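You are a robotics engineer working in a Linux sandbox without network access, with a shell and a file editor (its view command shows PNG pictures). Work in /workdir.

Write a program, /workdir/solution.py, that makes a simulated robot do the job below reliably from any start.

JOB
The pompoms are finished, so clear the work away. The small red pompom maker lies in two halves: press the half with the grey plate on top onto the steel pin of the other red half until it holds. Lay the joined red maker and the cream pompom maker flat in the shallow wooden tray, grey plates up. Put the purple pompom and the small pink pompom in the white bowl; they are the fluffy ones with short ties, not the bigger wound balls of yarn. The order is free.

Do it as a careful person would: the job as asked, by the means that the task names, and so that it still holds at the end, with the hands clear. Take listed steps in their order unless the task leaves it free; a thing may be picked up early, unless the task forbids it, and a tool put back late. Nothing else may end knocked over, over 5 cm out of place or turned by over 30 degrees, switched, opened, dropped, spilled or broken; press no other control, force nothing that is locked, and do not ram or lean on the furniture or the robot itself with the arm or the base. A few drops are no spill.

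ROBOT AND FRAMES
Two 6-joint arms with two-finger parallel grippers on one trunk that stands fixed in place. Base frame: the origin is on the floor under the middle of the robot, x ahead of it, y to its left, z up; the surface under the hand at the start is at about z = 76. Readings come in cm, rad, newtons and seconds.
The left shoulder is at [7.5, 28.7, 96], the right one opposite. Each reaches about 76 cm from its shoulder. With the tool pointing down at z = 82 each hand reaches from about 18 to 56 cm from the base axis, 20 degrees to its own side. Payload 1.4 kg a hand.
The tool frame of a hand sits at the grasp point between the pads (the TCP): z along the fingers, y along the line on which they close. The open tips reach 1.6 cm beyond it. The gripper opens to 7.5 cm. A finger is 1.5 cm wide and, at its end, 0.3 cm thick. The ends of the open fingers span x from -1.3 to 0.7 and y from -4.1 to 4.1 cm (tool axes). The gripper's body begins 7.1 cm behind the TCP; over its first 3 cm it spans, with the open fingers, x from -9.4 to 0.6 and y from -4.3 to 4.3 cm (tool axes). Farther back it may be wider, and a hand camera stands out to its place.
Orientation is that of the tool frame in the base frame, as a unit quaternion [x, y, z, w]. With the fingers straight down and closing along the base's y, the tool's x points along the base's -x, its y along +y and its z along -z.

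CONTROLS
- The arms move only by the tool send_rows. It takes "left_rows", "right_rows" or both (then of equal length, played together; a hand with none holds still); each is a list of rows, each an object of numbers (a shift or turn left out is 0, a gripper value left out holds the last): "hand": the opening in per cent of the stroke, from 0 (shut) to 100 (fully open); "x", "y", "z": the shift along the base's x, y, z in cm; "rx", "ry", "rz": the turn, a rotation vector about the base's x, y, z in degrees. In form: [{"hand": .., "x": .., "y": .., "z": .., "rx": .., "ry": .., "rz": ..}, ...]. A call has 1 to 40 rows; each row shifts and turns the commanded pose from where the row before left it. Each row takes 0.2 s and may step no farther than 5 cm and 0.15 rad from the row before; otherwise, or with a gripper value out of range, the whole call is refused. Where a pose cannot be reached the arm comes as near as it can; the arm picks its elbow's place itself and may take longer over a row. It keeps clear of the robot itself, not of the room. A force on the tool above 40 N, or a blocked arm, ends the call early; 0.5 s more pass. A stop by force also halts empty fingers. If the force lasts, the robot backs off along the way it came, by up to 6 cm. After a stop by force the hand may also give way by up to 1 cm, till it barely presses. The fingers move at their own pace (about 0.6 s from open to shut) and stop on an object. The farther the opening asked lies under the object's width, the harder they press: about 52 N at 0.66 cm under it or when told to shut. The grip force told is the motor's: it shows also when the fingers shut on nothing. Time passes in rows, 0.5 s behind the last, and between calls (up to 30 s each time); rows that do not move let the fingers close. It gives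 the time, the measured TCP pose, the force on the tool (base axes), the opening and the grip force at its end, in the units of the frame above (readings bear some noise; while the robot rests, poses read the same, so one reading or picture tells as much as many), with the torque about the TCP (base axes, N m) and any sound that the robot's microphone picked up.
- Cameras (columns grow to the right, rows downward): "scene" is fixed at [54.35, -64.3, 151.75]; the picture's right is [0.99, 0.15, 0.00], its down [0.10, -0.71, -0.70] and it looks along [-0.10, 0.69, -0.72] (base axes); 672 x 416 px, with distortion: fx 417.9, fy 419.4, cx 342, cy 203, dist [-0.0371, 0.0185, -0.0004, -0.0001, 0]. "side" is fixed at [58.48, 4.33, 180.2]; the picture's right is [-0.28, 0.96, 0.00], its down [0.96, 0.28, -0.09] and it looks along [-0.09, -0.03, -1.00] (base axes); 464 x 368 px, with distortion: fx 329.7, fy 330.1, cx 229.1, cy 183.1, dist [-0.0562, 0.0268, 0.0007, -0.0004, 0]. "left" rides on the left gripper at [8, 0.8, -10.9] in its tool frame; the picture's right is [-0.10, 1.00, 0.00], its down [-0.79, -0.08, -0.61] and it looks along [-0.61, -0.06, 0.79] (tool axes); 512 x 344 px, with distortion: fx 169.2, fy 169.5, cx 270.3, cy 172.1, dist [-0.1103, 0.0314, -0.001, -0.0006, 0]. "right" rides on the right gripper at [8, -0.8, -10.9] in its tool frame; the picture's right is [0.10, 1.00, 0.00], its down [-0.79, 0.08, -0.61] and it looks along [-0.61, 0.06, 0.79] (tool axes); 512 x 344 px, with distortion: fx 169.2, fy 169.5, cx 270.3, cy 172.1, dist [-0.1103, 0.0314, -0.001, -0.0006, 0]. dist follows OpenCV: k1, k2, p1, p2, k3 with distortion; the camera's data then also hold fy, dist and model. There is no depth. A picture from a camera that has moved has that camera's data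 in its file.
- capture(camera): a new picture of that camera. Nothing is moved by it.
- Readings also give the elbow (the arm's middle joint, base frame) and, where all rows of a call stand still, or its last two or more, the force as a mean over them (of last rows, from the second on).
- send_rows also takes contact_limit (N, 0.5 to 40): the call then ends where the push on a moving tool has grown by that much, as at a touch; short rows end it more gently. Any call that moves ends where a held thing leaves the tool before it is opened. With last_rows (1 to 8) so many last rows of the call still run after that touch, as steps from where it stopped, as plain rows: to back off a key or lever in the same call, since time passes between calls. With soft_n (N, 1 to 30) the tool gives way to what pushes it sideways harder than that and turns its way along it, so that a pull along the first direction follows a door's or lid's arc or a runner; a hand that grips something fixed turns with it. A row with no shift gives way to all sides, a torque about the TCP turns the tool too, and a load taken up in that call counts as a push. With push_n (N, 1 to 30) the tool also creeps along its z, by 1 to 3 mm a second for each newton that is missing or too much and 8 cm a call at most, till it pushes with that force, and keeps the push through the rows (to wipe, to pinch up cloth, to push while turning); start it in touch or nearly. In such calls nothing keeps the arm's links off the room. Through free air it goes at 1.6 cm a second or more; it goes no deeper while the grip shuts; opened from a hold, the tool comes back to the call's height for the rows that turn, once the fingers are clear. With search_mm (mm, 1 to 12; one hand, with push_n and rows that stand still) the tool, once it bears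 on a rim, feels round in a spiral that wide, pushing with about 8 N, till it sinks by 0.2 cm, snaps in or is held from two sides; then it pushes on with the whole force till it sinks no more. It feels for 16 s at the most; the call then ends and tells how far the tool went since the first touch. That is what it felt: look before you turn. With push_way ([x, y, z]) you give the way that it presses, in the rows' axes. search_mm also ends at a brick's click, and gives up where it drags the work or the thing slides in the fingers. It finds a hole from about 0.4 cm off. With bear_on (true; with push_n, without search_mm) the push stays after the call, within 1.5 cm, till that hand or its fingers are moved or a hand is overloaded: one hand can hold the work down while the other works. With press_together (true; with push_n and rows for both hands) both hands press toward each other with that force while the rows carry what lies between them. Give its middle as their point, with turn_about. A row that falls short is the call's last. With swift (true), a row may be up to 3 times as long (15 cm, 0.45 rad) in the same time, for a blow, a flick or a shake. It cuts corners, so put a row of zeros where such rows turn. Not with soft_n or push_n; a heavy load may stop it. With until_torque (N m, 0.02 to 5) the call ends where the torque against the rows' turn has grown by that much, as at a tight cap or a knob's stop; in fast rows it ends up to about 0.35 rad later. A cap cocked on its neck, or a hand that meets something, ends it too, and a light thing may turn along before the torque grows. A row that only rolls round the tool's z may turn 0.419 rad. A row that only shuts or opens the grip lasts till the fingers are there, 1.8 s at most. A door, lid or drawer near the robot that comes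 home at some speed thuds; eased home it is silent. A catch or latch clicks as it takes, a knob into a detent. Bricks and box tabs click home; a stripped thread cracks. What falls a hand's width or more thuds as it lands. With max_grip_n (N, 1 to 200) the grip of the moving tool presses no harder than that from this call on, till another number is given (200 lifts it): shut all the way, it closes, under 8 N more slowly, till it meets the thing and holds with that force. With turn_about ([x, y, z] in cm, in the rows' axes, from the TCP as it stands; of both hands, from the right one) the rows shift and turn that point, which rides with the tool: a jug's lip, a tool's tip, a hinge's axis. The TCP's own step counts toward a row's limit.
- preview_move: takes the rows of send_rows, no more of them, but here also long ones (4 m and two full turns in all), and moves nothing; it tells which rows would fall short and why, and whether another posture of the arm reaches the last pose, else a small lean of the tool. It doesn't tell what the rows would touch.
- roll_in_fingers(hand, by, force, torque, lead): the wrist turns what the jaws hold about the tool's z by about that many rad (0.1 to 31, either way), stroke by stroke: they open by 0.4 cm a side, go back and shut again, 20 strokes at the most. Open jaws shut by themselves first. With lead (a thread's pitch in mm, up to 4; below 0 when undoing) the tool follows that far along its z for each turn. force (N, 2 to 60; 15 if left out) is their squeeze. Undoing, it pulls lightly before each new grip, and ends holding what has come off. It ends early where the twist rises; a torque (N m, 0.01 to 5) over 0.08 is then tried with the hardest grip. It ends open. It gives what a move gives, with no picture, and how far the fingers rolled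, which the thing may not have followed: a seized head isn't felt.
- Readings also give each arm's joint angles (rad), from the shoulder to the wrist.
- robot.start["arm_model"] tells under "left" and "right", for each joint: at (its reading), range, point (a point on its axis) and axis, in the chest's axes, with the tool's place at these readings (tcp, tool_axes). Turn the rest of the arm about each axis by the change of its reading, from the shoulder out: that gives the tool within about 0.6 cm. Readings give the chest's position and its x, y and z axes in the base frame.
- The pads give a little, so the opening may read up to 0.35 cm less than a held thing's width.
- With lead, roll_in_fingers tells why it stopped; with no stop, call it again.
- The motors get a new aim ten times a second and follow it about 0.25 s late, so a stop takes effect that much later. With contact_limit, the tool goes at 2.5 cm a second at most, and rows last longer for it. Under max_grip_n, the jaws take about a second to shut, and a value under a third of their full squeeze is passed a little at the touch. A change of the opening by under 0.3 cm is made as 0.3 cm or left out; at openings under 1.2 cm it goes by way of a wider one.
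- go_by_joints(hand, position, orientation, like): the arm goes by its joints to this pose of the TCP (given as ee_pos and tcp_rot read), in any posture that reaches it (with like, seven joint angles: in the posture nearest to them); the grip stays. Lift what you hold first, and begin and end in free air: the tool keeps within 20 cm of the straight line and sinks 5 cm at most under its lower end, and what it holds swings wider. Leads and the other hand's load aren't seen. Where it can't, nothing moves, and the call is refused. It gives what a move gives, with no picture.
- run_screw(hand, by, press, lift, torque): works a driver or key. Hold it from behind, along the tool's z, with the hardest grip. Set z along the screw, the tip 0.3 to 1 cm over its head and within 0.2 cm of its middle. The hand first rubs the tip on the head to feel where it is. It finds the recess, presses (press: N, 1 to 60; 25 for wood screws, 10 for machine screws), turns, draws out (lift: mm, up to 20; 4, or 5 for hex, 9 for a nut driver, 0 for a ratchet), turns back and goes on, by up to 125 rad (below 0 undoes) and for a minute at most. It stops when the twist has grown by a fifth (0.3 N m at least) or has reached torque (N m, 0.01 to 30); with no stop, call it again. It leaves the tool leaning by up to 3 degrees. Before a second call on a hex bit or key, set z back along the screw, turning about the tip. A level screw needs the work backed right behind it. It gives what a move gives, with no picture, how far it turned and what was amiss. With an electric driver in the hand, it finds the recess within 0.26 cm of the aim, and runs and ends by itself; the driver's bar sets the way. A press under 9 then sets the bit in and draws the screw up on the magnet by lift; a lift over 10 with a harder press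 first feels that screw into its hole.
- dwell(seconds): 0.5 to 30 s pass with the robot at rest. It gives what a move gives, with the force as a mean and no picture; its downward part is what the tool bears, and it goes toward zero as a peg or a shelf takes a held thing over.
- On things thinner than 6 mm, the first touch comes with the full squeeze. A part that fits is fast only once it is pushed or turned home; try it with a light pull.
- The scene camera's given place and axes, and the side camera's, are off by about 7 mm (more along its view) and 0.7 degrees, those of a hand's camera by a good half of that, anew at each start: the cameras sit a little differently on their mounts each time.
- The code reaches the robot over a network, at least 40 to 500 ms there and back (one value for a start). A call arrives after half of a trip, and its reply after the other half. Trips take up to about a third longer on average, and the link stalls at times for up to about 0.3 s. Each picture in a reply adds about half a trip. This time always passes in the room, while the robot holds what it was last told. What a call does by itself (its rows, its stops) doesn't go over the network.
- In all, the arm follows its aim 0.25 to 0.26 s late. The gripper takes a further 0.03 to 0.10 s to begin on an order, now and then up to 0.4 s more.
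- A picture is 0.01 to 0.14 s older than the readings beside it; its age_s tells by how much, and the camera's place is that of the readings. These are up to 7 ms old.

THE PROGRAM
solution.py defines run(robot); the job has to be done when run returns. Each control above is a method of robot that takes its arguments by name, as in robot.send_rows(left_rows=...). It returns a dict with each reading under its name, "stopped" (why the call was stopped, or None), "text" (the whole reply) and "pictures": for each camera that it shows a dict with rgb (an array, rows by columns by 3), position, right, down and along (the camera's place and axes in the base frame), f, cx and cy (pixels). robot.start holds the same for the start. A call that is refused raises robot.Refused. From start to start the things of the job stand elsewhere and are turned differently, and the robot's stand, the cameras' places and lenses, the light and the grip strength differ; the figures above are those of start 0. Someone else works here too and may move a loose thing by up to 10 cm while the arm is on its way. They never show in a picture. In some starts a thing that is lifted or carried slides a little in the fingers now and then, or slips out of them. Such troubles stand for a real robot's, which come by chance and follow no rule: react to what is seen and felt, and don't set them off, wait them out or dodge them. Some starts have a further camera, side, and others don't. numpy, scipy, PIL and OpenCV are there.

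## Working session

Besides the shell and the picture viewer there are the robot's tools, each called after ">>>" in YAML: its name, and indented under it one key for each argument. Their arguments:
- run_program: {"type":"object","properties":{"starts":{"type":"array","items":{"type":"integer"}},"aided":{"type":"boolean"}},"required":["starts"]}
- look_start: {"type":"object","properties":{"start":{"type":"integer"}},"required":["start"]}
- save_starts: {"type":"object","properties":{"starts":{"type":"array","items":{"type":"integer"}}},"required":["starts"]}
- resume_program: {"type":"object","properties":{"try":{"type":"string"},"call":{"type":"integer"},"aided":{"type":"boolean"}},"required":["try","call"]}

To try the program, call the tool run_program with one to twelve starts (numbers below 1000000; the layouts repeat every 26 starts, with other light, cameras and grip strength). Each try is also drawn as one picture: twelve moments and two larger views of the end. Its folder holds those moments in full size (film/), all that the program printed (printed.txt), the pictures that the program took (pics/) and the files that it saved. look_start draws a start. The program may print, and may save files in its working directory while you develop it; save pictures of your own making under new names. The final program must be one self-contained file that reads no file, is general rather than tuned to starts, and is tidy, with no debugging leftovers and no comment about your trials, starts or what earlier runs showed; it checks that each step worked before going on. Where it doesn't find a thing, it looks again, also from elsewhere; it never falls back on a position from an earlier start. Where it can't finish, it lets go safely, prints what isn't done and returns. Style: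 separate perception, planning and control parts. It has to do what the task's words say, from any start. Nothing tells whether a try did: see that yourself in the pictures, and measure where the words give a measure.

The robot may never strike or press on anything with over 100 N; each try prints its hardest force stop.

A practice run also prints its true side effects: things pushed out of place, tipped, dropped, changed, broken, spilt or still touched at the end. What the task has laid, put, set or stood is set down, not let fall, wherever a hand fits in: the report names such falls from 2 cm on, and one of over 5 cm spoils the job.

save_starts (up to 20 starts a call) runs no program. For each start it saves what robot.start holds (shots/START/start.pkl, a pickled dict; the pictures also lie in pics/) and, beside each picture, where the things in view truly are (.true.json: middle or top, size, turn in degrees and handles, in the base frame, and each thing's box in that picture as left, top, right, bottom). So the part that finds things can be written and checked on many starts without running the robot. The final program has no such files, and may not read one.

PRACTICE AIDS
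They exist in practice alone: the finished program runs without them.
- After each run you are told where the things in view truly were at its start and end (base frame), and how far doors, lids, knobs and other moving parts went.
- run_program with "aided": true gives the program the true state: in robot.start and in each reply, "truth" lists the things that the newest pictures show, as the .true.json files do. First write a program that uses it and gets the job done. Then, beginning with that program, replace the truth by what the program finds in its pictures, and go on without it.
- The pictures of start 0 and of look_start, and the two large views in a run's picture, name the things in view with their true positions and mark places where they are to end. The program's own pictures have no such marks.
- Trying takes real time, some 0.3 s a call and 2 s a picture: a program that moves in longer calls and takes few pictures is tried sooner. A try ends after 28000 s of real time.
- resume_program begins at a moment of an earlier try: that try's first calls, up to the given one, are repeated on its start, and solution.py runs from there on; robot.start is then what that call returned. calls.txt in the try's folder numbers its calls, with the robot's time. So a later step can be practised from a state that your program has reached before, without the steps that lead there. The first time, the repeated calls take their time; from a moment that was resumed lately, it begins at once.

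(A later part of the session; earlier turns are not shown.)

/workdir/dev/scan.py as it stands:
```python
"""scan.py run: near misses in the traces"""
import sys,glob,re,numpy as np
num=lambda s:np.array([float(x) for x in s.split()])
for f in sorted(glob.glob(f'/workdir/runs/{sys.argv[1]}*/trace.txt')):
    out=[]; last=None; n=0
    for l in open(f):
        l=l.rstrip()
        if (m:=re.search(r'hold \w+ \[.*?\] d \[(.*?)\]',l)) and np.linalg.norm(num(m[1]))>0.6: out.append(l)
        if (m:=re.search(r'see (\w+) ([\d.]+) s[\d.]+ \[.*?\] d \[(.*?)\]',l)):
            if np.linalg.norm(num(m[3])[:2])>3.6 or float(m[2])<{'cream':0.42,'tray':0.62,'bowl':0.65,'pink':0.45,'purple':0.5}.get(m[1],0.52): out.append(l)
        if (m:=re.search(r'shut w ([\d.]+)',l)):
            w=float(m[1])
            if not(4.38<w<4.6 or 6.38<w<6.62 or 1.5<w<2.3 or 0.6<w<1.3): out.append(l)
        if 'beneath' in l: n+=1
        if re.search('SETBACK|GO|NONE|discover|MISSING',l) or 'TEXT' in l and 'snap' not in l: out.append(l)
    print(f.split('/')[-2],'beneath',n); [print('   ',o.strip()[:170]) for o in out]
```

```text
truly, at the start (base frame, cm): pompom maker middle [37.2, -10.0, 76.8], turned 32.0 degrees; wooden tray top [39.0, 24.6, 76.3], turned 155.0 degrees; pompom middle [70.9, -10.2, 78.6]; bowl top [68.0, -31.3, 76.8], turned -121.0 degrees; pompom middle [58.3, 10.0, 78.0]; red second lower arch middle [36.5, -9.6, 77.1], turned to 0.0 degrees (shut 0.0, open 180.0); red first lower arch middle [37.8, -10.4, 77.1], turned to 0.0 degrees (shut 0.0, open 180.0); pompom maker half middle [46.0, -22.0, 76.8], turned -90.0 degrees; red first upper arch middle [45.3, -22.4, 76.5], turned to 0.0 degrees (shut 0.0, open 180.0); red second upper arch middle [46.7, -21.7,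 76.5], turned to 0.0 degrees (shut 0.0, open 180.0); wooden tray middle [39.0, 24.6, 77.5], turned 155.0 degrees; cream first upper arch middle [60.9, -4.3, 78.1], turned to 0.0 degrees (shut 0.0, open 180.0); pompom maker half middle [62.0, -4.0, 78.5], turned -90.0 degrees; cream first lower arch middle [60.9, -4.3, 77.2], turned to 0.0 degrees (shut 0.0, open 180.0); cream second upper arch middle [63.1, -3.7, 78.1], turned to 0.0 degrees (shut 0.0, open 180.0)
truly, at the end (base frame, cm): wooden tray top [39.0, 24.6, 76.3], turned 155.0 degrees; pompom middle [69.3, -31.1, 79.4]; bowl top [68.0, -31.3, 76.8], turned -121.0 degrees; pompom middle [64.2, -31.4, 80.1]; pompom maker half middle [33.5, 27.2, 78.9], turned -114.0 degrees; red first upper arch middle [32.8, 27.2, 78.6], turned to 0.0 degrees (shut 0.0, open 180.0); red second upper arch middle [34.3, 27.3, 78.6], turned to -0.0 degrees (shut 0.0, open 180.0); red first lower arch middle [32.8, 27.1, 77.5], turned to 0.0 degrees (shut 0.0, open 180.0); red second lower arch middle [34.3, 27.3, 77.5], turned to 0.0 degrees (shut 0.0, open 180.0); wooden tray middle [39.0, 24.6, 77.5], turned 155.0 degrees; cream first upper arch middle [44.0, 22.5, 78.5], turned to 0.0 degrees (shut 0.0, open 180.0); pompom maker half middle [45.1, 22.4, 78.9], turned -114.0 degrees; cream first lower arch middle [44.0, 22.5, 77.6], turned to 0.0 degrees (shut 0.0, open 180.0); cream second upper arch middle [46.2, 22.2, 78.5], turned to 0.0 degrees (shut 0.0, open 180.0); orange first upper arch middle [59.9, 40.4, 78.1], turned to 0.0 degrees (shut 0.0, open 180.0); comb middle [57.5, 58.0, 76.2], turned -82.0 degrees
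truly, parts that move: red second lower arch turns from 0 (shut) to 180 (open) degrees: 0 at the start, 0 to 0 on the way, 0 at the end; red first lower arch turns from 0 (shut) to 180 (open) degrees: 0 at the start, 0 to 0 on the way, 0 at the end; red first upper arch turns from 0 (shut) to 180 (open) degrees: 0 at the start, 0 to 0 on the way, 0 at the end; red second upper arch turns from 0 (shut) to 180 (open) degrees: 0 at the start, 0 to 0 on the way, -0 at the end; cream first upper arch turns from 0 (shut) to 180 (open) degrees: 0 at the start, 0 to 0 on the way, 0 at the end; cream first lower arch turns from 0 (shut) to 180 (open) degrees: 0 at the start, 0 to 0 on the way, 0 at the end; cream second upper arch turns from 0 (shut) to 180 (open) degrees: 0 at the start, 0 to 0 on the way, 0 at the end; orange first upper arch turns from 0 (shut) to 180 (open) degrees: 0 at the start, 0 to 0 on the way, 0 at the end
Done: both makers lie in the tray and both pompoms in the bowl.
calls 327 pictures 48 time 561.4 cpu 51

start 793664: the program ran to its end; ended at 622 s after 370 calls; force stops 0; side effects: none; picture: runs/028_start793664/film.png
truly, at the start (base frame, cm): pompom maker middle [41.9, -1.2, 76.8], turned 133.0 degrees; wooden tray top [36.8, 31.7, 76.3], turned 175.0 degrees; pompom maker middle [57.0, 1.0, 76.8], turned -90.0 degrees; pompom middle [65.9, -5.2, 78.6]; bowl top [59.3, -23.4, 76.8], turned -42.0 degrees; pompom middle [53.3, 15.0, 78.0]; pompom maker half middle [41.0, -17.0, 76.8], turned -90.0 degrees; red first upper arch middle [40.3, -17.4, 76.5], turned to 0.0 degrees (shut 0.0, open 180.0); red second upper arch middle [41.7, -16.7, 76.5], turned to 0.0 degrees (shut 0.0, open 180.0); red second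 lower arch middle [41.6, -1.9, 77.1], turned to 0.0 degrees (shut 0.0, open 180.0); red first lower arch middle [42.2, -0.5, 77.1], turned to 0.0 degrees (shut 0.0, open 180.0); wooden tray middle [36.8, 31.7, 77.5], turned 175.0 degrees; cream first upper arch middle [55.9, 0.7, 78.1], turned to 0.0 degrees (shut 0.0, open 180.0); cereal bowl middle [59.3, -23.4, 79.4], turned -42.0 degrees; pompom maker half middle [57.0, 1.0, 78.5], turned -90.0 degrees; cream first lower arch middle [55.9, 0.7, 77.2], turned to 0.0 degrees (shut 0.0, open 180.0)
truly, at the end (base frame, cm): pompom maker middle [30.7, 32.0, 77.2], turned -155.0 degrees; wooden tray top [36.8, 31.7, 76.3], turned 175.0 degrees; pompom maker middle [43.0, 31.3, 77.2], turned -125.0 degrees; pompom middle [60.9, -23.6, 79.6]; bowl top [59.3, -23.4, 76.8], turned -42.0 degrees; pompom middle [55.7, -23.5, 80.2]; pompom maker half middle [30.7, 32.0, 78.9], turned 24.0 degrees; red second upper arch middle [30.1, 32.5, 78.6], turned to -0.0 degrees (shut 0.0, open 180.0); red first lower arch middle [30.1, 32.5, 77.5], turned to -0.0 degrees (shut 0.0, open 180.0); red first upper arch middle [31.3, 31.6, 78.6], turned to 0.0 degrees (shut 0.0, open 180.0); red second lower arch middle [31.3, 31.6, 77.5], turned to 0.0 degrees (shut 0.0, open 180.0); wooden tray middle [36.8, 31.7, 77.5], turned 175.0 degrees; cream first upper arch middle [41.9, 31.6, 78.5], turned to 0.0 degrees (shut 0.0, open 180.0); pompom maker half middle [43.0, 31.3, 78.9], turned -125.0 degrees; cream first lower arch middle [41.9, 31.6, 77.6], turned to 0.0 degrees (shut 0.0, open 180.0); cream second upper arch middle [44.1, 30.9, 78.5], turned to 0.0 degrees (shut 0.0, open 180.0)
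truly, parts that move: red first upper arch turns from 0 (shut) to 180 (open) degrees: 0 at the start, 0 to 0 on the way, 0 at the end; red second upper arch turns from 0 (shut) to 180 (open) degrees: 0 at the start, 0 to 0 on the way, -0 at the end; red second lower arch turns from 0 (shut) to 180 (open) degrees: 0 at the start, 0 to 0 on the way, 0 at the end; red first lower arch turns from 0 (shut) to 180 (open) degrees: 0 at the start, 0 to 0 on the way, -0 at the end; cream first upper arch turns from 0 (shut) to 180 (open) degrees: 0 at the start, 0 to 0 on the way, 0 at the end; cream first lower arch turns from 0 (shut) to 180 (open) degrees: 0 at the start, 0 to 0 on the way, 0 at the end; orange first upper arch turns from 0 (shut) to 180 (open) degrees: 0 at the start, 0 to 0 on the way, 0 at the end; orange first lower arch turns from 0 (shut) to 180 (open) degrees: 0 at the start, 0 to 0 on the way, 0 at the end
Done: both makers lie in the tray and both pompoms in the bowl.
calls 370 pictures 54 time 621.4 cpu 69

start 424621: the program ran to its end; ended at 637 s after 348 calls; force stops 0; side effects: none; picture: runs/028_start424621/film.png
truly, at the start (base frame, cm): pompom maker middle [41.5, -7.8, 76.8], turned 174.0 degrees; wooden tray top [33.2, 28.8, 76.3], turned -83.0 degrees; pompom middle [65.9, -5.2, 78.6]; bowl top [58.7, -25.2, 76.8], turned -11.0 degrees; pompom middle [53.3, 15.0, 78.0]; pompom maker half middle [41.0, -17.0, 76.8], turned -90.0 degrees; red first upper arch middle [40.3, -17.4, 76.5], turned to 0.0 degrees (shut 0.0, open 180.0); red second upper arch middle [41.7, -16.7, 76.5], turned to 0.0 degrees (shut 0.0, open 180.0); red second lower arch middle [41.8, -8.5, 77.1], turned to 0.0 degrees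 (shut 0.0, open 180.0); red first lower arch middle [41.2, -7.1, 77.1], turned to 0.0 degrees (shut 0.0, open 180.0); wooden tray middle [33.2, 28.8, 77.5], turned -83.0 degrees; cereal bowl middle [58.7, -25.2, 79.4], turned -11.0 degrees; cream first upper arch middle [55.9, 0.7, 78.1], turned to 0.0 degrees (shut 0.0, open 180.0); pompom maker half middle [57.0, 1.0, 78.5], turned -90.0 degrees; cream first lower arch middle [55.9, 0.7, 77.2], turned to 0.0 degrees (shut 0.0, open 180.0); cream second upper arch middle [58.1, 1.3, 78.1], turned to 0.0 degrees (shut 0.0, open 180.0)
truly, at the end (base frame, cm): wooden tray top [33.1, 28.7, 76.3], turned -83.0 degrees; pompom middle [59.4, -25.8, 79.4]; bowl top [58.7, -25.2, 76.8], turned -11.0 degrees; pompom middle [55.0, -23.5, 80.9]; pompom maker half middle [32.3, 35.1, 78.9], turned -52.0 degrees; red second upper arch middle [32.7, 35.7, 78.6], turned to 0.0 degrees (shut 0.0, open 180.0); red first upper arch middle [32.0, 34.4, 78.6], turned to 0.0 degrees (shut 0.0, open 180.0); red first lower arch middle [32.6, 35.7, 77.5], turned to 0.0 degrees (shut 0.0, open 180.0); red second lower arch middle [32.0, 34.4, 77.5], turned to 0.0 degrees (shut 0.0, open 180.0); wooden tray middle [33.1, 28.7, 77.5], turned -83.0 degrees; pompom maker half middle [33.9, 24.3, 78.9], turned -113.0 degrees; cream first upper arch middle [32.8, 24.4, 78.5], turned to 0.0 degrees (shut 0.0, open 180.0); cream first lower arch middle [32.8, 24.4, 77.6], turned to 0.0 degrees (shut 0.0, open 180.0); cream second upper arch middle [35.0, 24.1, 78.5], turned to 0.0 degrees (shut 0.0, open 180.0); orange first upper arch middle [54.9, 45.4, 78.1], turned to 0.0 degrees (shut 0.0, open 180.0); orange first lower arch middle [54.9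, 45.4, 77.2], turned to 0.0 degrees (shut 0.0, open 180.0)
truly, parts that move: red first upper arch turns from 0 (shut) to 180 (open) degrees: 0 at the start, 0 to 0 on the way, 0 at the end; red second upper arch turns from 0 (shut) to 180 (open) degrees: 0 at the start, 0 to 0 on the way, 0 at the end; red second lower arch turns from 0 (shut) to 180 (open) degrees: 0 at the start, 0 to 0 on the way, 0 at the end; red first lower arch turns from 0 (shut) to 180 (open) degrees: 0 at the start, 0 to 0 on the way, 0 at the end; cream first upper arch turns from 0 (shut) to 180 (open) degrees: 0 at the start, 0 to 0 on the way, 0 at the end; cream first lower arch turns from 0 (shut) to 180 (open) degrees: 0 at the start, 0 to 0 on the way, 0 at the end; cream second upper arch turns from 0 (shut) to 180 (open) degrees: 0 at the start, 0 to 0 on the way, 0 at the end; orange first upper arch turns from 0 (shut) to 180 (open) degrees: 0 at the start, 0 to 0 on the way, 0 at the end
Done: both makers lie in the tray and both pompoms in the bowl.
calls 348 pictures 48 time 636.5 cpu 55

start 88625: the program ran to its end; ended at 622 s after 504 calls; force stops 0; side effects: none; picture: runs/028_start88625/film.png
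truly, at the start (base frame, cm): pompom maker middle [27.9, 3.1, 76.8], turned -139.0 degrees; wooden tray top [33.1, 31.8, 76.3], turned -102.0 degrees; pompom middle [60.9, -0.2, 78.6]; bowl top [60.2, -19.7, 76.8], turned -34.0 degrees; pompom middle [48.3, 20.0, 78.0]; red second lower arch middle [28.6, 2.8, 77.1], turned to 0.0 degrees (shut 0.0, open 180.0); red first lower arch middle [27.2, 3.4, 77.1], turned to 0.0 degrees (shut 0.0, open 180.0); pompom maker half middle [36.0, -12.0, 76.8], turned -90.0 degrees; red first upper arch middle [35.3, -12.4, 76.5], turned to 0.0 degrees (shut 0.0, open 180.0); red second upper arch middle [36.7, -11.7, 76.5], turned to 0.0 degrees (shut 0.0, open 180.0); wooden tray middle [33.1, 31.8, 77.5], turned -102.0 degrees; pompom maker half middle [52.0, 6.0, 78.5], turned -90.0 degrees; cream first upper arch middle [50.9, 5.7, 78.1], turned to 0.0 degrees (shut 0.0, open 180.0); pompom tie middle [53.0, 17.3, 76.4]; cream first lower arch middle [50.9, 5.7, 77.2], turned to 0.0 degrees (shut 0.0, open 180.0); cream second upper arch middle [53.1, 6.3, 78.1], turned to 0.0 degrees (shut 0.0, open 180.0)
truly, at the end (base frame, cm): wooden tray top [33.1, 31.7, 76.3], turned -102.0 degrees; pompom middle [61.8, -19.3, 79.6]; bowl top [60.2, -19.7, 76.8], turned -34.0 degrees; pompom middle [56.7, -19.9, 80.0]; pompom maker half middle [34.6, 37.3, 78.9], turned 109.0 degrees; red second upper arch middle [34.0, 36.7, 78.6], turned to 0.0 degrees (shut 0.0, open 180.0); red first upper arch middle [35.1, 37.8, 78.6], turned to 0.0 degrees (shut 0.0, open 180.0); red second lower arch middle [34.1, 36.7, 77.5], turned to 0.0 degrees (shut 0.0, open 180.0); red first lower arch middle [35.0, 37.9, 77.5], turned to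 0.0 degrees (shut 0.0, open 180.0); wooden tray middle [33.1, 31.7, 77.5], turned -102.0 degrees; cream first upper arch middle [31.4, 27.0, 78.5], turned to 0.0 degrees (shut 0.0, open 180.0); pompom maker half middle [31.7, 25.9, 78.9], turned -178.0 degrees; cream first lower arch middle [31.4, 27.0, 77.6], turned to 0.0 degrees (shut 0.0, open 180.0); cream second upper arch middle [32.1, 24.8, 78.5], turned to 0.0 degrees (shut 0.0, open 180.0); cream second lower arch middle [32.1, 24.8, 77.6], turned to 0.0 degrees (shut 0.0, open 180.0); orange first upper arch middle [49.9, 50.4, 78.1], turned to 0.0 degrees (shut 0.0, open 180.0)
truly, parts that move: red second lower arch turns from 0 (shut) to 180 (open) degrees: 0 at the start, 0 to 0 on the way, 0 at the end; red first lower arch turns from 0 (shut) to 180 (open) degrees: 0 at the start, 0 to 0 on the way, 0 at the end; red first upper arch turns from 0 (shut) to 180 (open) degrees: 0 at the start, 0 to 0 on the way, 0 at the end; red second upper arch turns from 0 (shut) to 180 (open) degrees: 0 at the start, 0 to 0 on the way, 0 at the end; cream first upper arch turns from 0 (shut) to 180 (open) degrees: 0 at the start, 0 to 0 on the way, 0 at the end; cream first lower arch turns from 0 (shut) to 180 (open) degrees: 0 at the start, 0 to 0 on the way, 0 at the end; cream second upper arch turns from 0 (shut) to 180 (open) degrees: 0 at the start, 0 to 0 on the way, 0 at the end; cream second lower arch turns from 0 (shut) to 180 (open) degrees: 0 at the start, 0 to 0 on the way, 0 at the end
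Looking again: the pin half does not show under the hand.
Done: both makers lie in the tray and both pompoms in the bowl.
calls 504 pictures 64 time 621.8 cpu 70

start 267532: the program ran to its end; ended at 599 s after 397 calls; force stops 0; side effects: none; picture: runs/028_start267532/film.png
truly, at the start (base frame, cm): pompom maker middle [35.6, -1.6, 76.8], turned -160.0 degrees; wooden tray top [38.9, 27.4, 76.3], turned 42.0 degrees; pompom middle [70.9, -5.2, 78.6]; bowl top [70.4, -21.7, 76.8], turned 83.0 degrees; pompom middle [58.3, 15.0, 78.0]; red first lower arch middle [35.0, -1.1, 77.1], turned to 0.0 degrees (shut 0.0, open 180.0); red second lower arch middle [36.2, -2.1, 77.1], turned to 0.0 degrees (shut 0.0, open 180.0); wooden tray middle [38.9, 27.4, 77.5], turned 42.0 degrees; pompom maker half middle [46.0, -17.0, 76.8], turned -90.0 degrees; red first upper arch middle [45.3, -17.4, 76.5], turned to 0.0 degrees (shut 0.0, open 180.0); red second upper arch middle [46.7, -16.7, 76.5], turned to 0.0 degrees (shut 0.0, open 180.0); cream first upper arch middle [60.9, 0.7, 78.1], turned to 0.0 degrees (shut 0.0, open 180.0); pompom maker half middle [62.0, 1.0, 78.5], turned -90.0 degrees; pompom tie middle [63.0, 12.3, 76.4]; cream first lower arch middle [60.9, 0.7, 77.2], turned to 0.0 degrees (shut 0.0, open 180.0); cream second upper arch middle [63.1, 1.3, 78.1], turned to 0.0 degrees (shut 0.0, open 180.0)
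truly, at the end (base frame, cm): wooden tray top [38.9, 27.4, 76.3], turned 42.0 degrees; pompom middle [71.9, -21.4, 79.5]; bowl top [70.4, -21.7, 76.8], turned 83.0 degrees; pompom middle [66.5, -21.9, 80.2]; pompom maker half middle [43.4, 31.4, 78.9], turned 73.0 degrees; red second upper arch middle [42.7, 31.2, 78.6], turned to 0.0 degrees (shut 0.0, open 180.0); pompom maker half middle [35.1, 24.1, 78.9], turned -91.0 degrees; cream first upper arch middle [34.0, 23.8, 78.5], turned to 0.0 degrees (shut 0.0, open 180.0); red first lower arch middle [42.7, 31.2, 77.5], turned to 0.0 degrees (shut 0.0, open 180.0); red first upper arch middle [44.2, 31.5, 78.6], turned to 0.0 degrees (shut 0.0, open 180.0); cream second upper arch middle [36.2, 24.4, 78.5], turned to 0.0 degrees (shut 0.0, open 180.0); cream first lower arch middle [34.0, 23.8, 77.6], turned to 0.0 degrees (shut 0.0, open 180.0); wooden tray middle [38.9, 27.4, 77.5], turned 42.0 degrees; red second lower arch middle [44.2, 31.5, 77.5], turned to 0.0 degrees (shut 0.0, open 180.0); cream second lower arch middle [36.2, 24.4, 77.6], turned to 0.0 degrees (shut 0.0, open 180.0); orange first upper arch middle [59.9, 45.4, 78.1], turned to 0.0 degrees (shut 0.0, open 180.0)
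truly, parts that move: red first lower arch turns from 0 (shut) to 180 (open) degrees: 0 at the start, 0 to 0 on the way, 0 at the end; red second lower arch turns from 0 (shut) to 180 (open) degrees: 0 at the start, 0 to 0 on the way, 0 at the end; red first upper arch turns from 0 (shut) to 180 (open) degrees: 0 at the start, 0 to 0 on the way, 0 at the end; red second upper arch turns from 0 (shut) to 180 (open) degrees: 0 at the start, 0 to 0 on the way, 0 at the end; cream first upper arch turns from 0 (shut) to 180 (open) degrees: 0 at the start, 0 to 0 on the way, 0 at the end; cream first lower arch turns from 0 (shut) to 180 (open) degrees: 0 at the start, 0 to 0 on the way, 0 at the end; cream second upper arch turns from 0 (shut) to 180 (open) degrees: 0 at the start, 0 to 0 on the way, 0 at the end; orange first upper arch turns from 0 (shut) to 180 (open) degrees: 0 at the start, 0 to 0 on the way, 0 at the end
Done: both makers lie in the tray and both pompoms in the bowl.
calls 397 pictures 55 time 599.0 cpu 63

start 193173: the program ran to its end; ended at 483 s after 339 calls; force stops 0; side effects: none; picture: runs/028_start193173/film.png
truly, at the start (base frame, cm): pompom maker middle [34.8, -6.7, 76.8], turned 138.0 degrees; wooden tray top [32.8, 25.9, 76.3], turned -102.0 degrees; pompom middle [65.9, -5.2, 78.6]; bowl top [66.0, -25.7, 76.8], turned 149.0 degrees; pompom middle [53.3, 15.0, 78.0]; red second lower arch middle [34.6, -7.4, 77.1], turned to 0.0 degrees (shut 0.0, open 180.0); red first lower arch middle [35.0, -6.0, 77.1], turned to 0.0 degrees (shut 0.0, open 180.0); wooden tray middle [32.8, 25.9, 77.5], turned -102.0 degrees; pompom maker half middle [41.0, -17.0, 76.8], turned -90.0 degrees; red first upper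 arch middle [40.3, -17.4, 76.5], turned to 0.0 degrees (shut 0.0, open 180.0); red second upper arch middle [41.7, -16.7, 76.5], turned to 0.0 degrees (shut 0.0, open 180.0); cream first upper arch middle [55.9, 0.7, 78.1], turned to 0.0 degrees (shut 0.0, open 180.0); pompom maker half middle [57.0, 1.0, 78.5], turned -90.0 degrees; pompom tie middle [58.0, 12.3, 76.4]; cream first lower arch middle [55.9, 0.7, 77.2], turned to 0.0 degrees (shut 0.0, open 180.0); cream second upper arch middle [58.1, 1.3, 78.1], turned to 0.0 degrees (shut 0.0, open 180.0)
truly, at the end (base frame, cm): wooden tray top [32.8, 25.9, 76.3], turned -102.0 degrees; pompom middle [67.5, -25.6, 79.4]; bowl top [66.0, -25.7, 76.8], turned 149.0 degrees; pompom middle [62.4, -25.9, 80.2]; pompom maker half middle [34.2, 31.6, 78.9], turned 108.0 degrees; red first upper arch middle [34.7, 32.2, 78.6], turned to 0.0 degrees (shut 0.0, open 180.0); red second upper arch middle [33.6, 31.1, 78.6], turned to 0.0 degrees (shut 0.0, open 180.0); red second lower arch middle [34.7, 32.2, 77.5], turned to 0.0 degrees (shut 0.0, open 180.0); red first lower arch middle [33.7, 31.0, 77.5], turned to 0.0 degrees (shut 0.0, open 180.0); wooden tray middle [32.8, 25.9, 77.5], turned -102.0 degrees; pompom maker half middle [31.7, 19.9, 78.9], turned -58.0 degrees; cream second upper arch middle [32.4, 20.8, 78.5], turned to 0.0 degrees (shut 0.0, open 180.0); cream second lower arch middle [32.4, 20.8, 77.6], turned to 0.0 degrees (shut 0.0, open 180.0); cream first upper arch middle [30.9, 19.1, 78.5], turned to 0.0 degrees (shut 0.0, open 180.0); cream first lower arch middle [30.9, 19.1, 77.6], turned to 0.0 degrees (shut 0.0, open 180.0); orange first upper arch middle [54.9, 45.4, 78.1], turned to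 0.0 degrees (shut 0.0, open 180.0)
truly, parts that move: red second lower arch turns from 0 (shut) to 180 (open) degrees: 0 at the start, 0 to 0 on the way, 0 at the end; red first lower arch turns from 0 (shut) to 180 (open) degrees: 0 at the start, 0 to 0 on the way, 0 at the end; red first upper arch turns from 0 (shut) to 180 (open) degrees: 0 at the start, 0 to 0 on the way, 0 at the end; red second upper arch turns from 0 (shut) to 180 (open) degrees: 0 at the start, 0 to 0 on the way, 0 at the end; cream first upper arch turns from 0 (shut) to 180 (open) degrees: 0 at the start, 0 to 0 on the way, 0 at the end; cream first lower arch turns from 0 (shut) to 180 (open) degrees: 0 at the start, 0 to 0 on the way, 0 at the end; cream second upper arch turns from 0 (shut) to 180 (open) degrees: 0 at the start, 0 to 0 on the way, 0 at the end; orange first upper arch turns from 0 (shut) to 180 (open) degrees: 0 at the start, 0 to 0 on the way, 0 at the end
Done: both makers lie in the tray and both pompoms in the bowl.
calls 339 pictures 48 time 483.1 cpu 54

start 633770: the program ran to its end; ended at 494 s after 339 calls; force stops 0; side effects: none; picture: runs/028_start633770/film.png
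truly, at the start (base frame, cm): pompom maker middle [45.4, -0.5, 76.8], turned 25.0 degrees; wooden tray top [32.9, 20.8, 76.3], turned 117.0 degrees; pompom middle [65.9, -10.2, 78.6]; bowl top [56.3, -33.0, 76.8], turned 169.0 degrees; pompom middle [53.3, 10.0, 78.0]; pompom maker half middle [41.0, -22.0, 76.8], turned -90.0 degrees; red first upper arch middle [40.3, -22.4, 76.5], turned to 0.0 degrees (shut 0.0, open 180.0); wooden tray middle [32.9, 20.8, 77.5], turned 117.0 degrees; red second upper arch middle [41.7, -21.7, 76.5], turned to 0.0 degrees (shut 0.0, open 180.0); red second lower arch middle [44.8, 0.0, 77.1], turned to 0.0 degrees (shut 0.0, open 180.0); red first lower arch middle [46.0, -1.0, 77.1], turned to 0.0 degrees (shut 0.0, open 180.0); cream first upper arch middle [55.9, -4.3, 78.1], turned to 0.0 degrees (shut 0.0, open 180.0); cereal bowl middle [56.3, -33.0, 79.4], turned 169.0 degrees; pompom maker half middle [57.0, -4.0, 78.5], turned -90.0 degrees; cream first lower arch middle [55.9, -4.3, 77.2], turned to 0.0 degrees (shut 0.0, open 180.0); cream second upper arch middle [58.1, -3.7, 78.1], turned to 0.0 degrees (shut 0.0, open 180.0)
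truly, at the end (base frame, cm): pompom maker middle [34.9, 14.2, 77.2], turned 177.0 degrees; wooden tray top [32.9, 20.8, 76.3], turned 117.0 degrees; pompom middle [57.6, -34.0, 79.6]; bowl top [56.3, -33.0, 76.8], turned 169.0 degrees; pompom middle [53.2, -31.2, 80.1]; pompom maker half middle [29.2, 25.2, 78.9], turned -108.0 degrees; cream first upper arch middle [28.1, 25.2, 78.5], turned to 0.0 degrees (shut 0.0, open 180.0); cream second upper arch middle [30.4, 25.1, 78.5], turned to 0.0 degrees (shut 0.0, open 180.0); cream first lower arch middle [28.1, 25.2, 77.6], turned to 0.0 degrees (shut 0.0, open 180.0); cream second lower arch middle [30.4, 25.1, 77.6], turned to 0.0 degrees (shut 0.0, open 180.0); wooden tray middle [32.9, 20.8, 77.5], turned 117.0 degrees; pompom tie middle [53.4, -35.3, 78.3]; pompom hanging loop middle [55.1, -38.0, 79.3]; orange first upper arch middle [54.9, 40.4, 78.1], turned to 0.0 degrees (shut 0.0, open 180.0); comb middle [52.5, 58.0, 76.2], turned -82.0 degrees; orange first lower arch middle [54.9, 40.4, 77.2], turned to 0.0 degrees (shut 0.0, open 180.0)
truly, parts that move: red first upper arch turns from 0 (shut) to 180 (open) degrees: 0 at the start, 0 to 0 on the way, 0 at the end; red second upper arch turns from 0 (shut) to 180 (open) degrees: 0 at the start, 0 to 0 on the way, 0 at the end; red second lower arch turns from 0 (shut) to 180 (open) degrees: 0 at the start, 0 to 0 on the way, 0 at the end; red first lower arch turns from 0 (shut) to 180 (open) degrees: 0 at the start, 0 to 0 on the way, 0 at the end; cream first upper arch turns from 0 (shut) to 180 (open) degrees: 0 at the start, 0 to 0 on the way, 0 at the end; cream first lower arch turns from 0 (shut) to 180 (open) degrees: 0 at the start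, 0 to 0 on the way, 0 at the end; cream second upper arch turns from 0 (shut) to 180 (open) degrees: 0 at the start, 0 to 0 on the way, 0 at the end; orange first upper arch turns from 0 (shut) to 180 (open) degrees: 0 at the start, 0 to 0 on the way, 0 at the end
Done: both makers lie in the tray and both pompoms in the bowl.
calls 339 pictures 48 time 494.0 cpu 57

start 799521: the program ran to its end; ended at 569 s after 386 calls; force stops 0; side effects: none; picture: runs/028_start799521/film.png
truly, at the start (base frame, cm): pompom maker middle [52.2, -11.7, 76.8], turned 95.0 degrees; wooden tray top [34.3, 31.9, 76.3], turned 68.0 degrees; pompom middle [65.9, -5.2, 78.6]; bowl top [60.4, -26.4, 76.8], turned 87.0 degrees; pompom middle [53.3, 15.0, 78.0]; wooden tray middle [34.3, 31.9, 77.5], turned 68.0 degrees; pompom maker half middle [41.0, -17.0, 76.8], turned -90.0 degrees; index card middle [52.5, -60.5, 76.1], turned -87.0 degrees; red first upper arch middle [40.3, -17.4, 76.5], turned to 0.0 degrees (shut 0.0, open 180.0); cream first upper arch middle [55.9, 0.7, 78.1], turned to 0.0 degrees (shut 0.0, open 180.0); red second upper arch middle [41.7, -16.7, 76.5], turned to 0.0 degrees (shut 0.0, open 180.0); pompom maker half middle [57.0, 1.0, 78.5], turned -90.0 degrees; cream first lower arch middle [55.9, 0.7, 77.2], turned to 0.0 degrees (shut 0.0, open 180.0); cream second upper arch middle [58.1, 1.3, 78.1], turned to 0.0 degrees (shut 0.0, open 180.0); pompom tie middle [58.0, 12.3, 76.4]; cream second lower arch middle [58.1, 1.3, 77.2], turned to 0.0 degrees (shut 0.0, open 180.0)
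truly, at the end (base frame, cm): wooden tray top [34.3, 31.9, 76.3], turned 68.0 degrees; pompom middle [62.0, -26.3, 79.5]; bowl top [60.4, -26.4, 76.8], turned 87.0 degrees; pompom middle [56.8, -26.5, 80.2]; pompom maker half middle [36.6, 37.8, 78.9], turned 98.0 degrees; red second upper arch middle [36.0, 37.4, 78.6], turned to 0.0 degrees (shut 0.0, open 180.0); red first upper arch middle [37.3, 38.3, 78.6], turned to 0.0 degrees (shut 0.0, open 180.0); red first lower arch middle [36.0, 37.4, 77.5], turned to 0.0 degrees (shut 0.0, open 180.0); red second lower arch middle [37.2, 38.3, 77.5], turned to 0.0 degrees (shut 0.0, open 180.0); wooden tray middle [34.3, 31.9, 77.5], turned 68.0 degrees; pompom maker half middle [32.6, 26.9, 78.9], turned -68.0 degrees; cream second upper arch middle [33.5, 27.6, 78.5], turned to -0.0 degrees (shut 0.0, open 180.0); cream first upper arch middle [31.7, 26.2, 78.5], turned to 0.0 degrees (shut 0.0, open 180.0); cream second lower arch middle [33.5, 27.6, 77.6], turned to 0.0 degrees (shut 0.0, open 180.0); cream first lower arch middle [31.7, 26.2, 77.6], turned to 0.0 degrees (shut 0.0, open 180.0); orange first upper arch middle [54.9, 45.4, 78.1], turned to 0.0 degrees (shut 0.0, open 180.0)
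truly, parts that move: red first upper arch turns from 0 (shut) to 180 (open) degrees: 0 at the start, 0 to 0 on the way, 0 at the end; cream first upper arch turns from 0 (shut) to 180 (open) degrees: 0 at the start, 0 to 0 on the way, 0 at the end; red second upper arch turns from 0 (shut) to 180 (open) degrees: 0 at the start, 0 to 0 on the way, 0 at the end; cream first lower arch turns from 0 (shut) to 180 (open) degrees: 0 at the start, 0 to 0 on the way, 0 at the end; cream second upper arch turns from 0 (shut) to 180 (open) degrees: 0 at the start, 0 to 0 on the way, -0 at the end; cream second lower arch turns from 0 (shut) to 180 (open) degrees: 0 at the start, 0 to 0 on the way, 0 at the end; orange first upper arch turns from 0 (shut) to 180 (open) degrees: 0 at the start, 0 to 0 on the way, 0 at the end; orange first lower arch turns from 0 (shut) to 180 (open) degrees: 0 at the start, 0 to 0 on the way, 0 at the end
Done: both makers lie in the tray and both pompoms in the bowl.
calls 386 pictures 54 time 569.1 cpu 67

start 420416: the program ran to its end; ended at 482 s after 291 calls; force stops 0; side effects: none; picture: runs/028_start420416/film.png
truly, at the start (base frame, cm): pompom maker middle [44.3, -14.5, 76.8], turned 67.0 degrees; wooden tray top [29.3, 15.5, 76.3], turned 77.0 degrees; pompom middle [60.9, -10.2, 78.6]; bowl top [55.8, -30.4, 76.8], turned -86.0 degrees; pompom middle [48.3, 10.0, 78.0]; pompom maker half middle [36.0, -22.0, 76.8], turned -90.0 degrees; wooden tray middle [29.3, 15.5, 77.5], turned 77.0 degrees; red first upper arch middle [35.3, -22.4, 76.5], turned to 0.0 degrees (shut 0.0, open 180.0); red second upper arch middle [36.7, -21.7, 76.5], turned to 0.0 degrees (shut 0.0, open 180.0); red second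 lower arch middle [43.5, -14.6, 77.1], turned to 0.0 degrees (shut 0.0, open 180.0); red first lower arch middle [45.1, -14.5, 77.1], turned to 0.0 degrees (shut 0.0, open 180.0); cream first upper arch middle [50.9, -4.3, 78.1], turned to 0.0 degrees (shut 0.0, open 180.0); pompom maker half middle [52.0, -4.0, 78.5], turned -90.0 degrees; cream first lower arch middle [50.9, -4.3, 77.2], turned to 0.0 degrees (shut 0.0, open 180.0); cream second upper arch middle [53.1, -3.7, 78.1], turned to 0.0 degrees (shut 0.0, open 180.0); pompom tie middle [53.0, 7.3, 76.4]
truly, at the end (base frame, cm): wooden tray top [29.3, 15.5, 76.3], turned 77.0 degrees; pompom middle [57.6, -30.5, 79.7]; bowl top [55.8, -30.4, 76.8], turned -86.0 degrees; pompom middle [52.7, -28.8, 80.2]; cream first upper arch middle [29.3, 21.9, 78.5], turned to 0.0 degrees (shut 0.0, open 180.0); pompom maker half middle [30.3, 21.4, 78.9], turned -133.0 degrees; cream first lower arch middle [29.3, 21.9, 77.6], turned to 0.0 degrees (shut 0.0, open 180.0); cream second upper arch middle [31.4, 20.8, 78.5], turned to 0.0 degrees (shut 0.0, open 180.0); cream second lower arch middle [31.4, 20.8, 77.6], turned to 0.0 degrees (shut 0.0, open 180.0); orange first upper arch middle [49.9, 40.4, 78.1], turned to 0.0 degrees (shut 0.0, open 180.0); orange first lower arch middle [49.9, 40.4, 77.2], turned to 0.0 degrees (shut 0.0, open 180.0); pompom maker half middle [51.5, 40.5, 78.5], turned -98.0 degrees; comb middle [47.5, 58.0, 76.2], turned -82.0 degrees; pompom maker middle [51.5, 40.5, 76.8], turned -98.0 degrees; orange second upper arch middle [53.1, 40.6, 78.1], turned to -0.0 degrees (shut 0.0, open 180.0); orange second lower arch middle [53.1, 40.6, 77.2], turned to -0.0 degrees (shut 0.0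, open 180.0)
truly, parts that move: red first upper arch turns from 0 (shut) to 180 (open) degrees: 0 at the start, 0 to 0 on the way, -0 at the end; red second upper arch turns from 0 (shut) to 180 (open) degrees: 0 at the start, 0 to 0 on the way, 0 at the end; red second lower arch turns from 0 (shut) to 180 (open) degrees: 0 at the start, 0 to 0 on the way, 0 at the end; red first lower arch turns from 0 (shut) to 180 (open) degrees: 0 at the start, 0 to 0 on the way, -0 at the end; cream first upper arch turns from 0 (shut) to 180 (open) degrees: 0 at the start, 0 to 0 on the way, 0 at the end; cream first lower arch turns from 0 (shut) to 180 (open) degrees: 0 at the start, 0 to 0 on the way, 0 at the end; cream second upper arch turns from 0 (shut) to 180 (open) degrees: 0 at the start, 0 to 0 on the way, 0 at the end; orange first upper arch turns from 0 (shut) to 180 (open) degrees: 0 at the start, 0 to 0 on the way, 0 at the end
Done: both makers lie in the tray and both pompoms in the bowl.
calls 291 pictures 40 time 481.6 cpu 43
```

```bash
cd /workdir && cat dev/build.sh && ls && wc -l src/*.py && python3 dev/scan.py 028 | tail -40
```

```text
#!/bin/bash
# build.sh [extra files]: solution.py = sources + extras
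cd /workdir
cat src/[a-z]_*.py > dev/lib.py
cat dev/lib.py "$@" > solution.py
dev
pics
runs
shots
solution.py
src
start0
truth.py
v
   93 src/a_geometry.py
  213 src/b_shapes.py
  676 src/c_perception.py
  450 src/d_planning.py
  203 src/e_control.py
  358 src/f_job.py
 1993 total
028_start193173 beneath 4
028_start267532 beneath 4
028_start420416 beneath 3
028_start424621 beneath 5
028_start435507 beneath 3
028_start49672 beneath 4
028_start611166 beneath 4
028_start633770 beneath 4
028_start793664 beneath 3
028_start799521 beneath 4
028_start88625 beneath 12
    #135 SETBACK the pin half does not show under the hand
028_start903407 beneath 4
```

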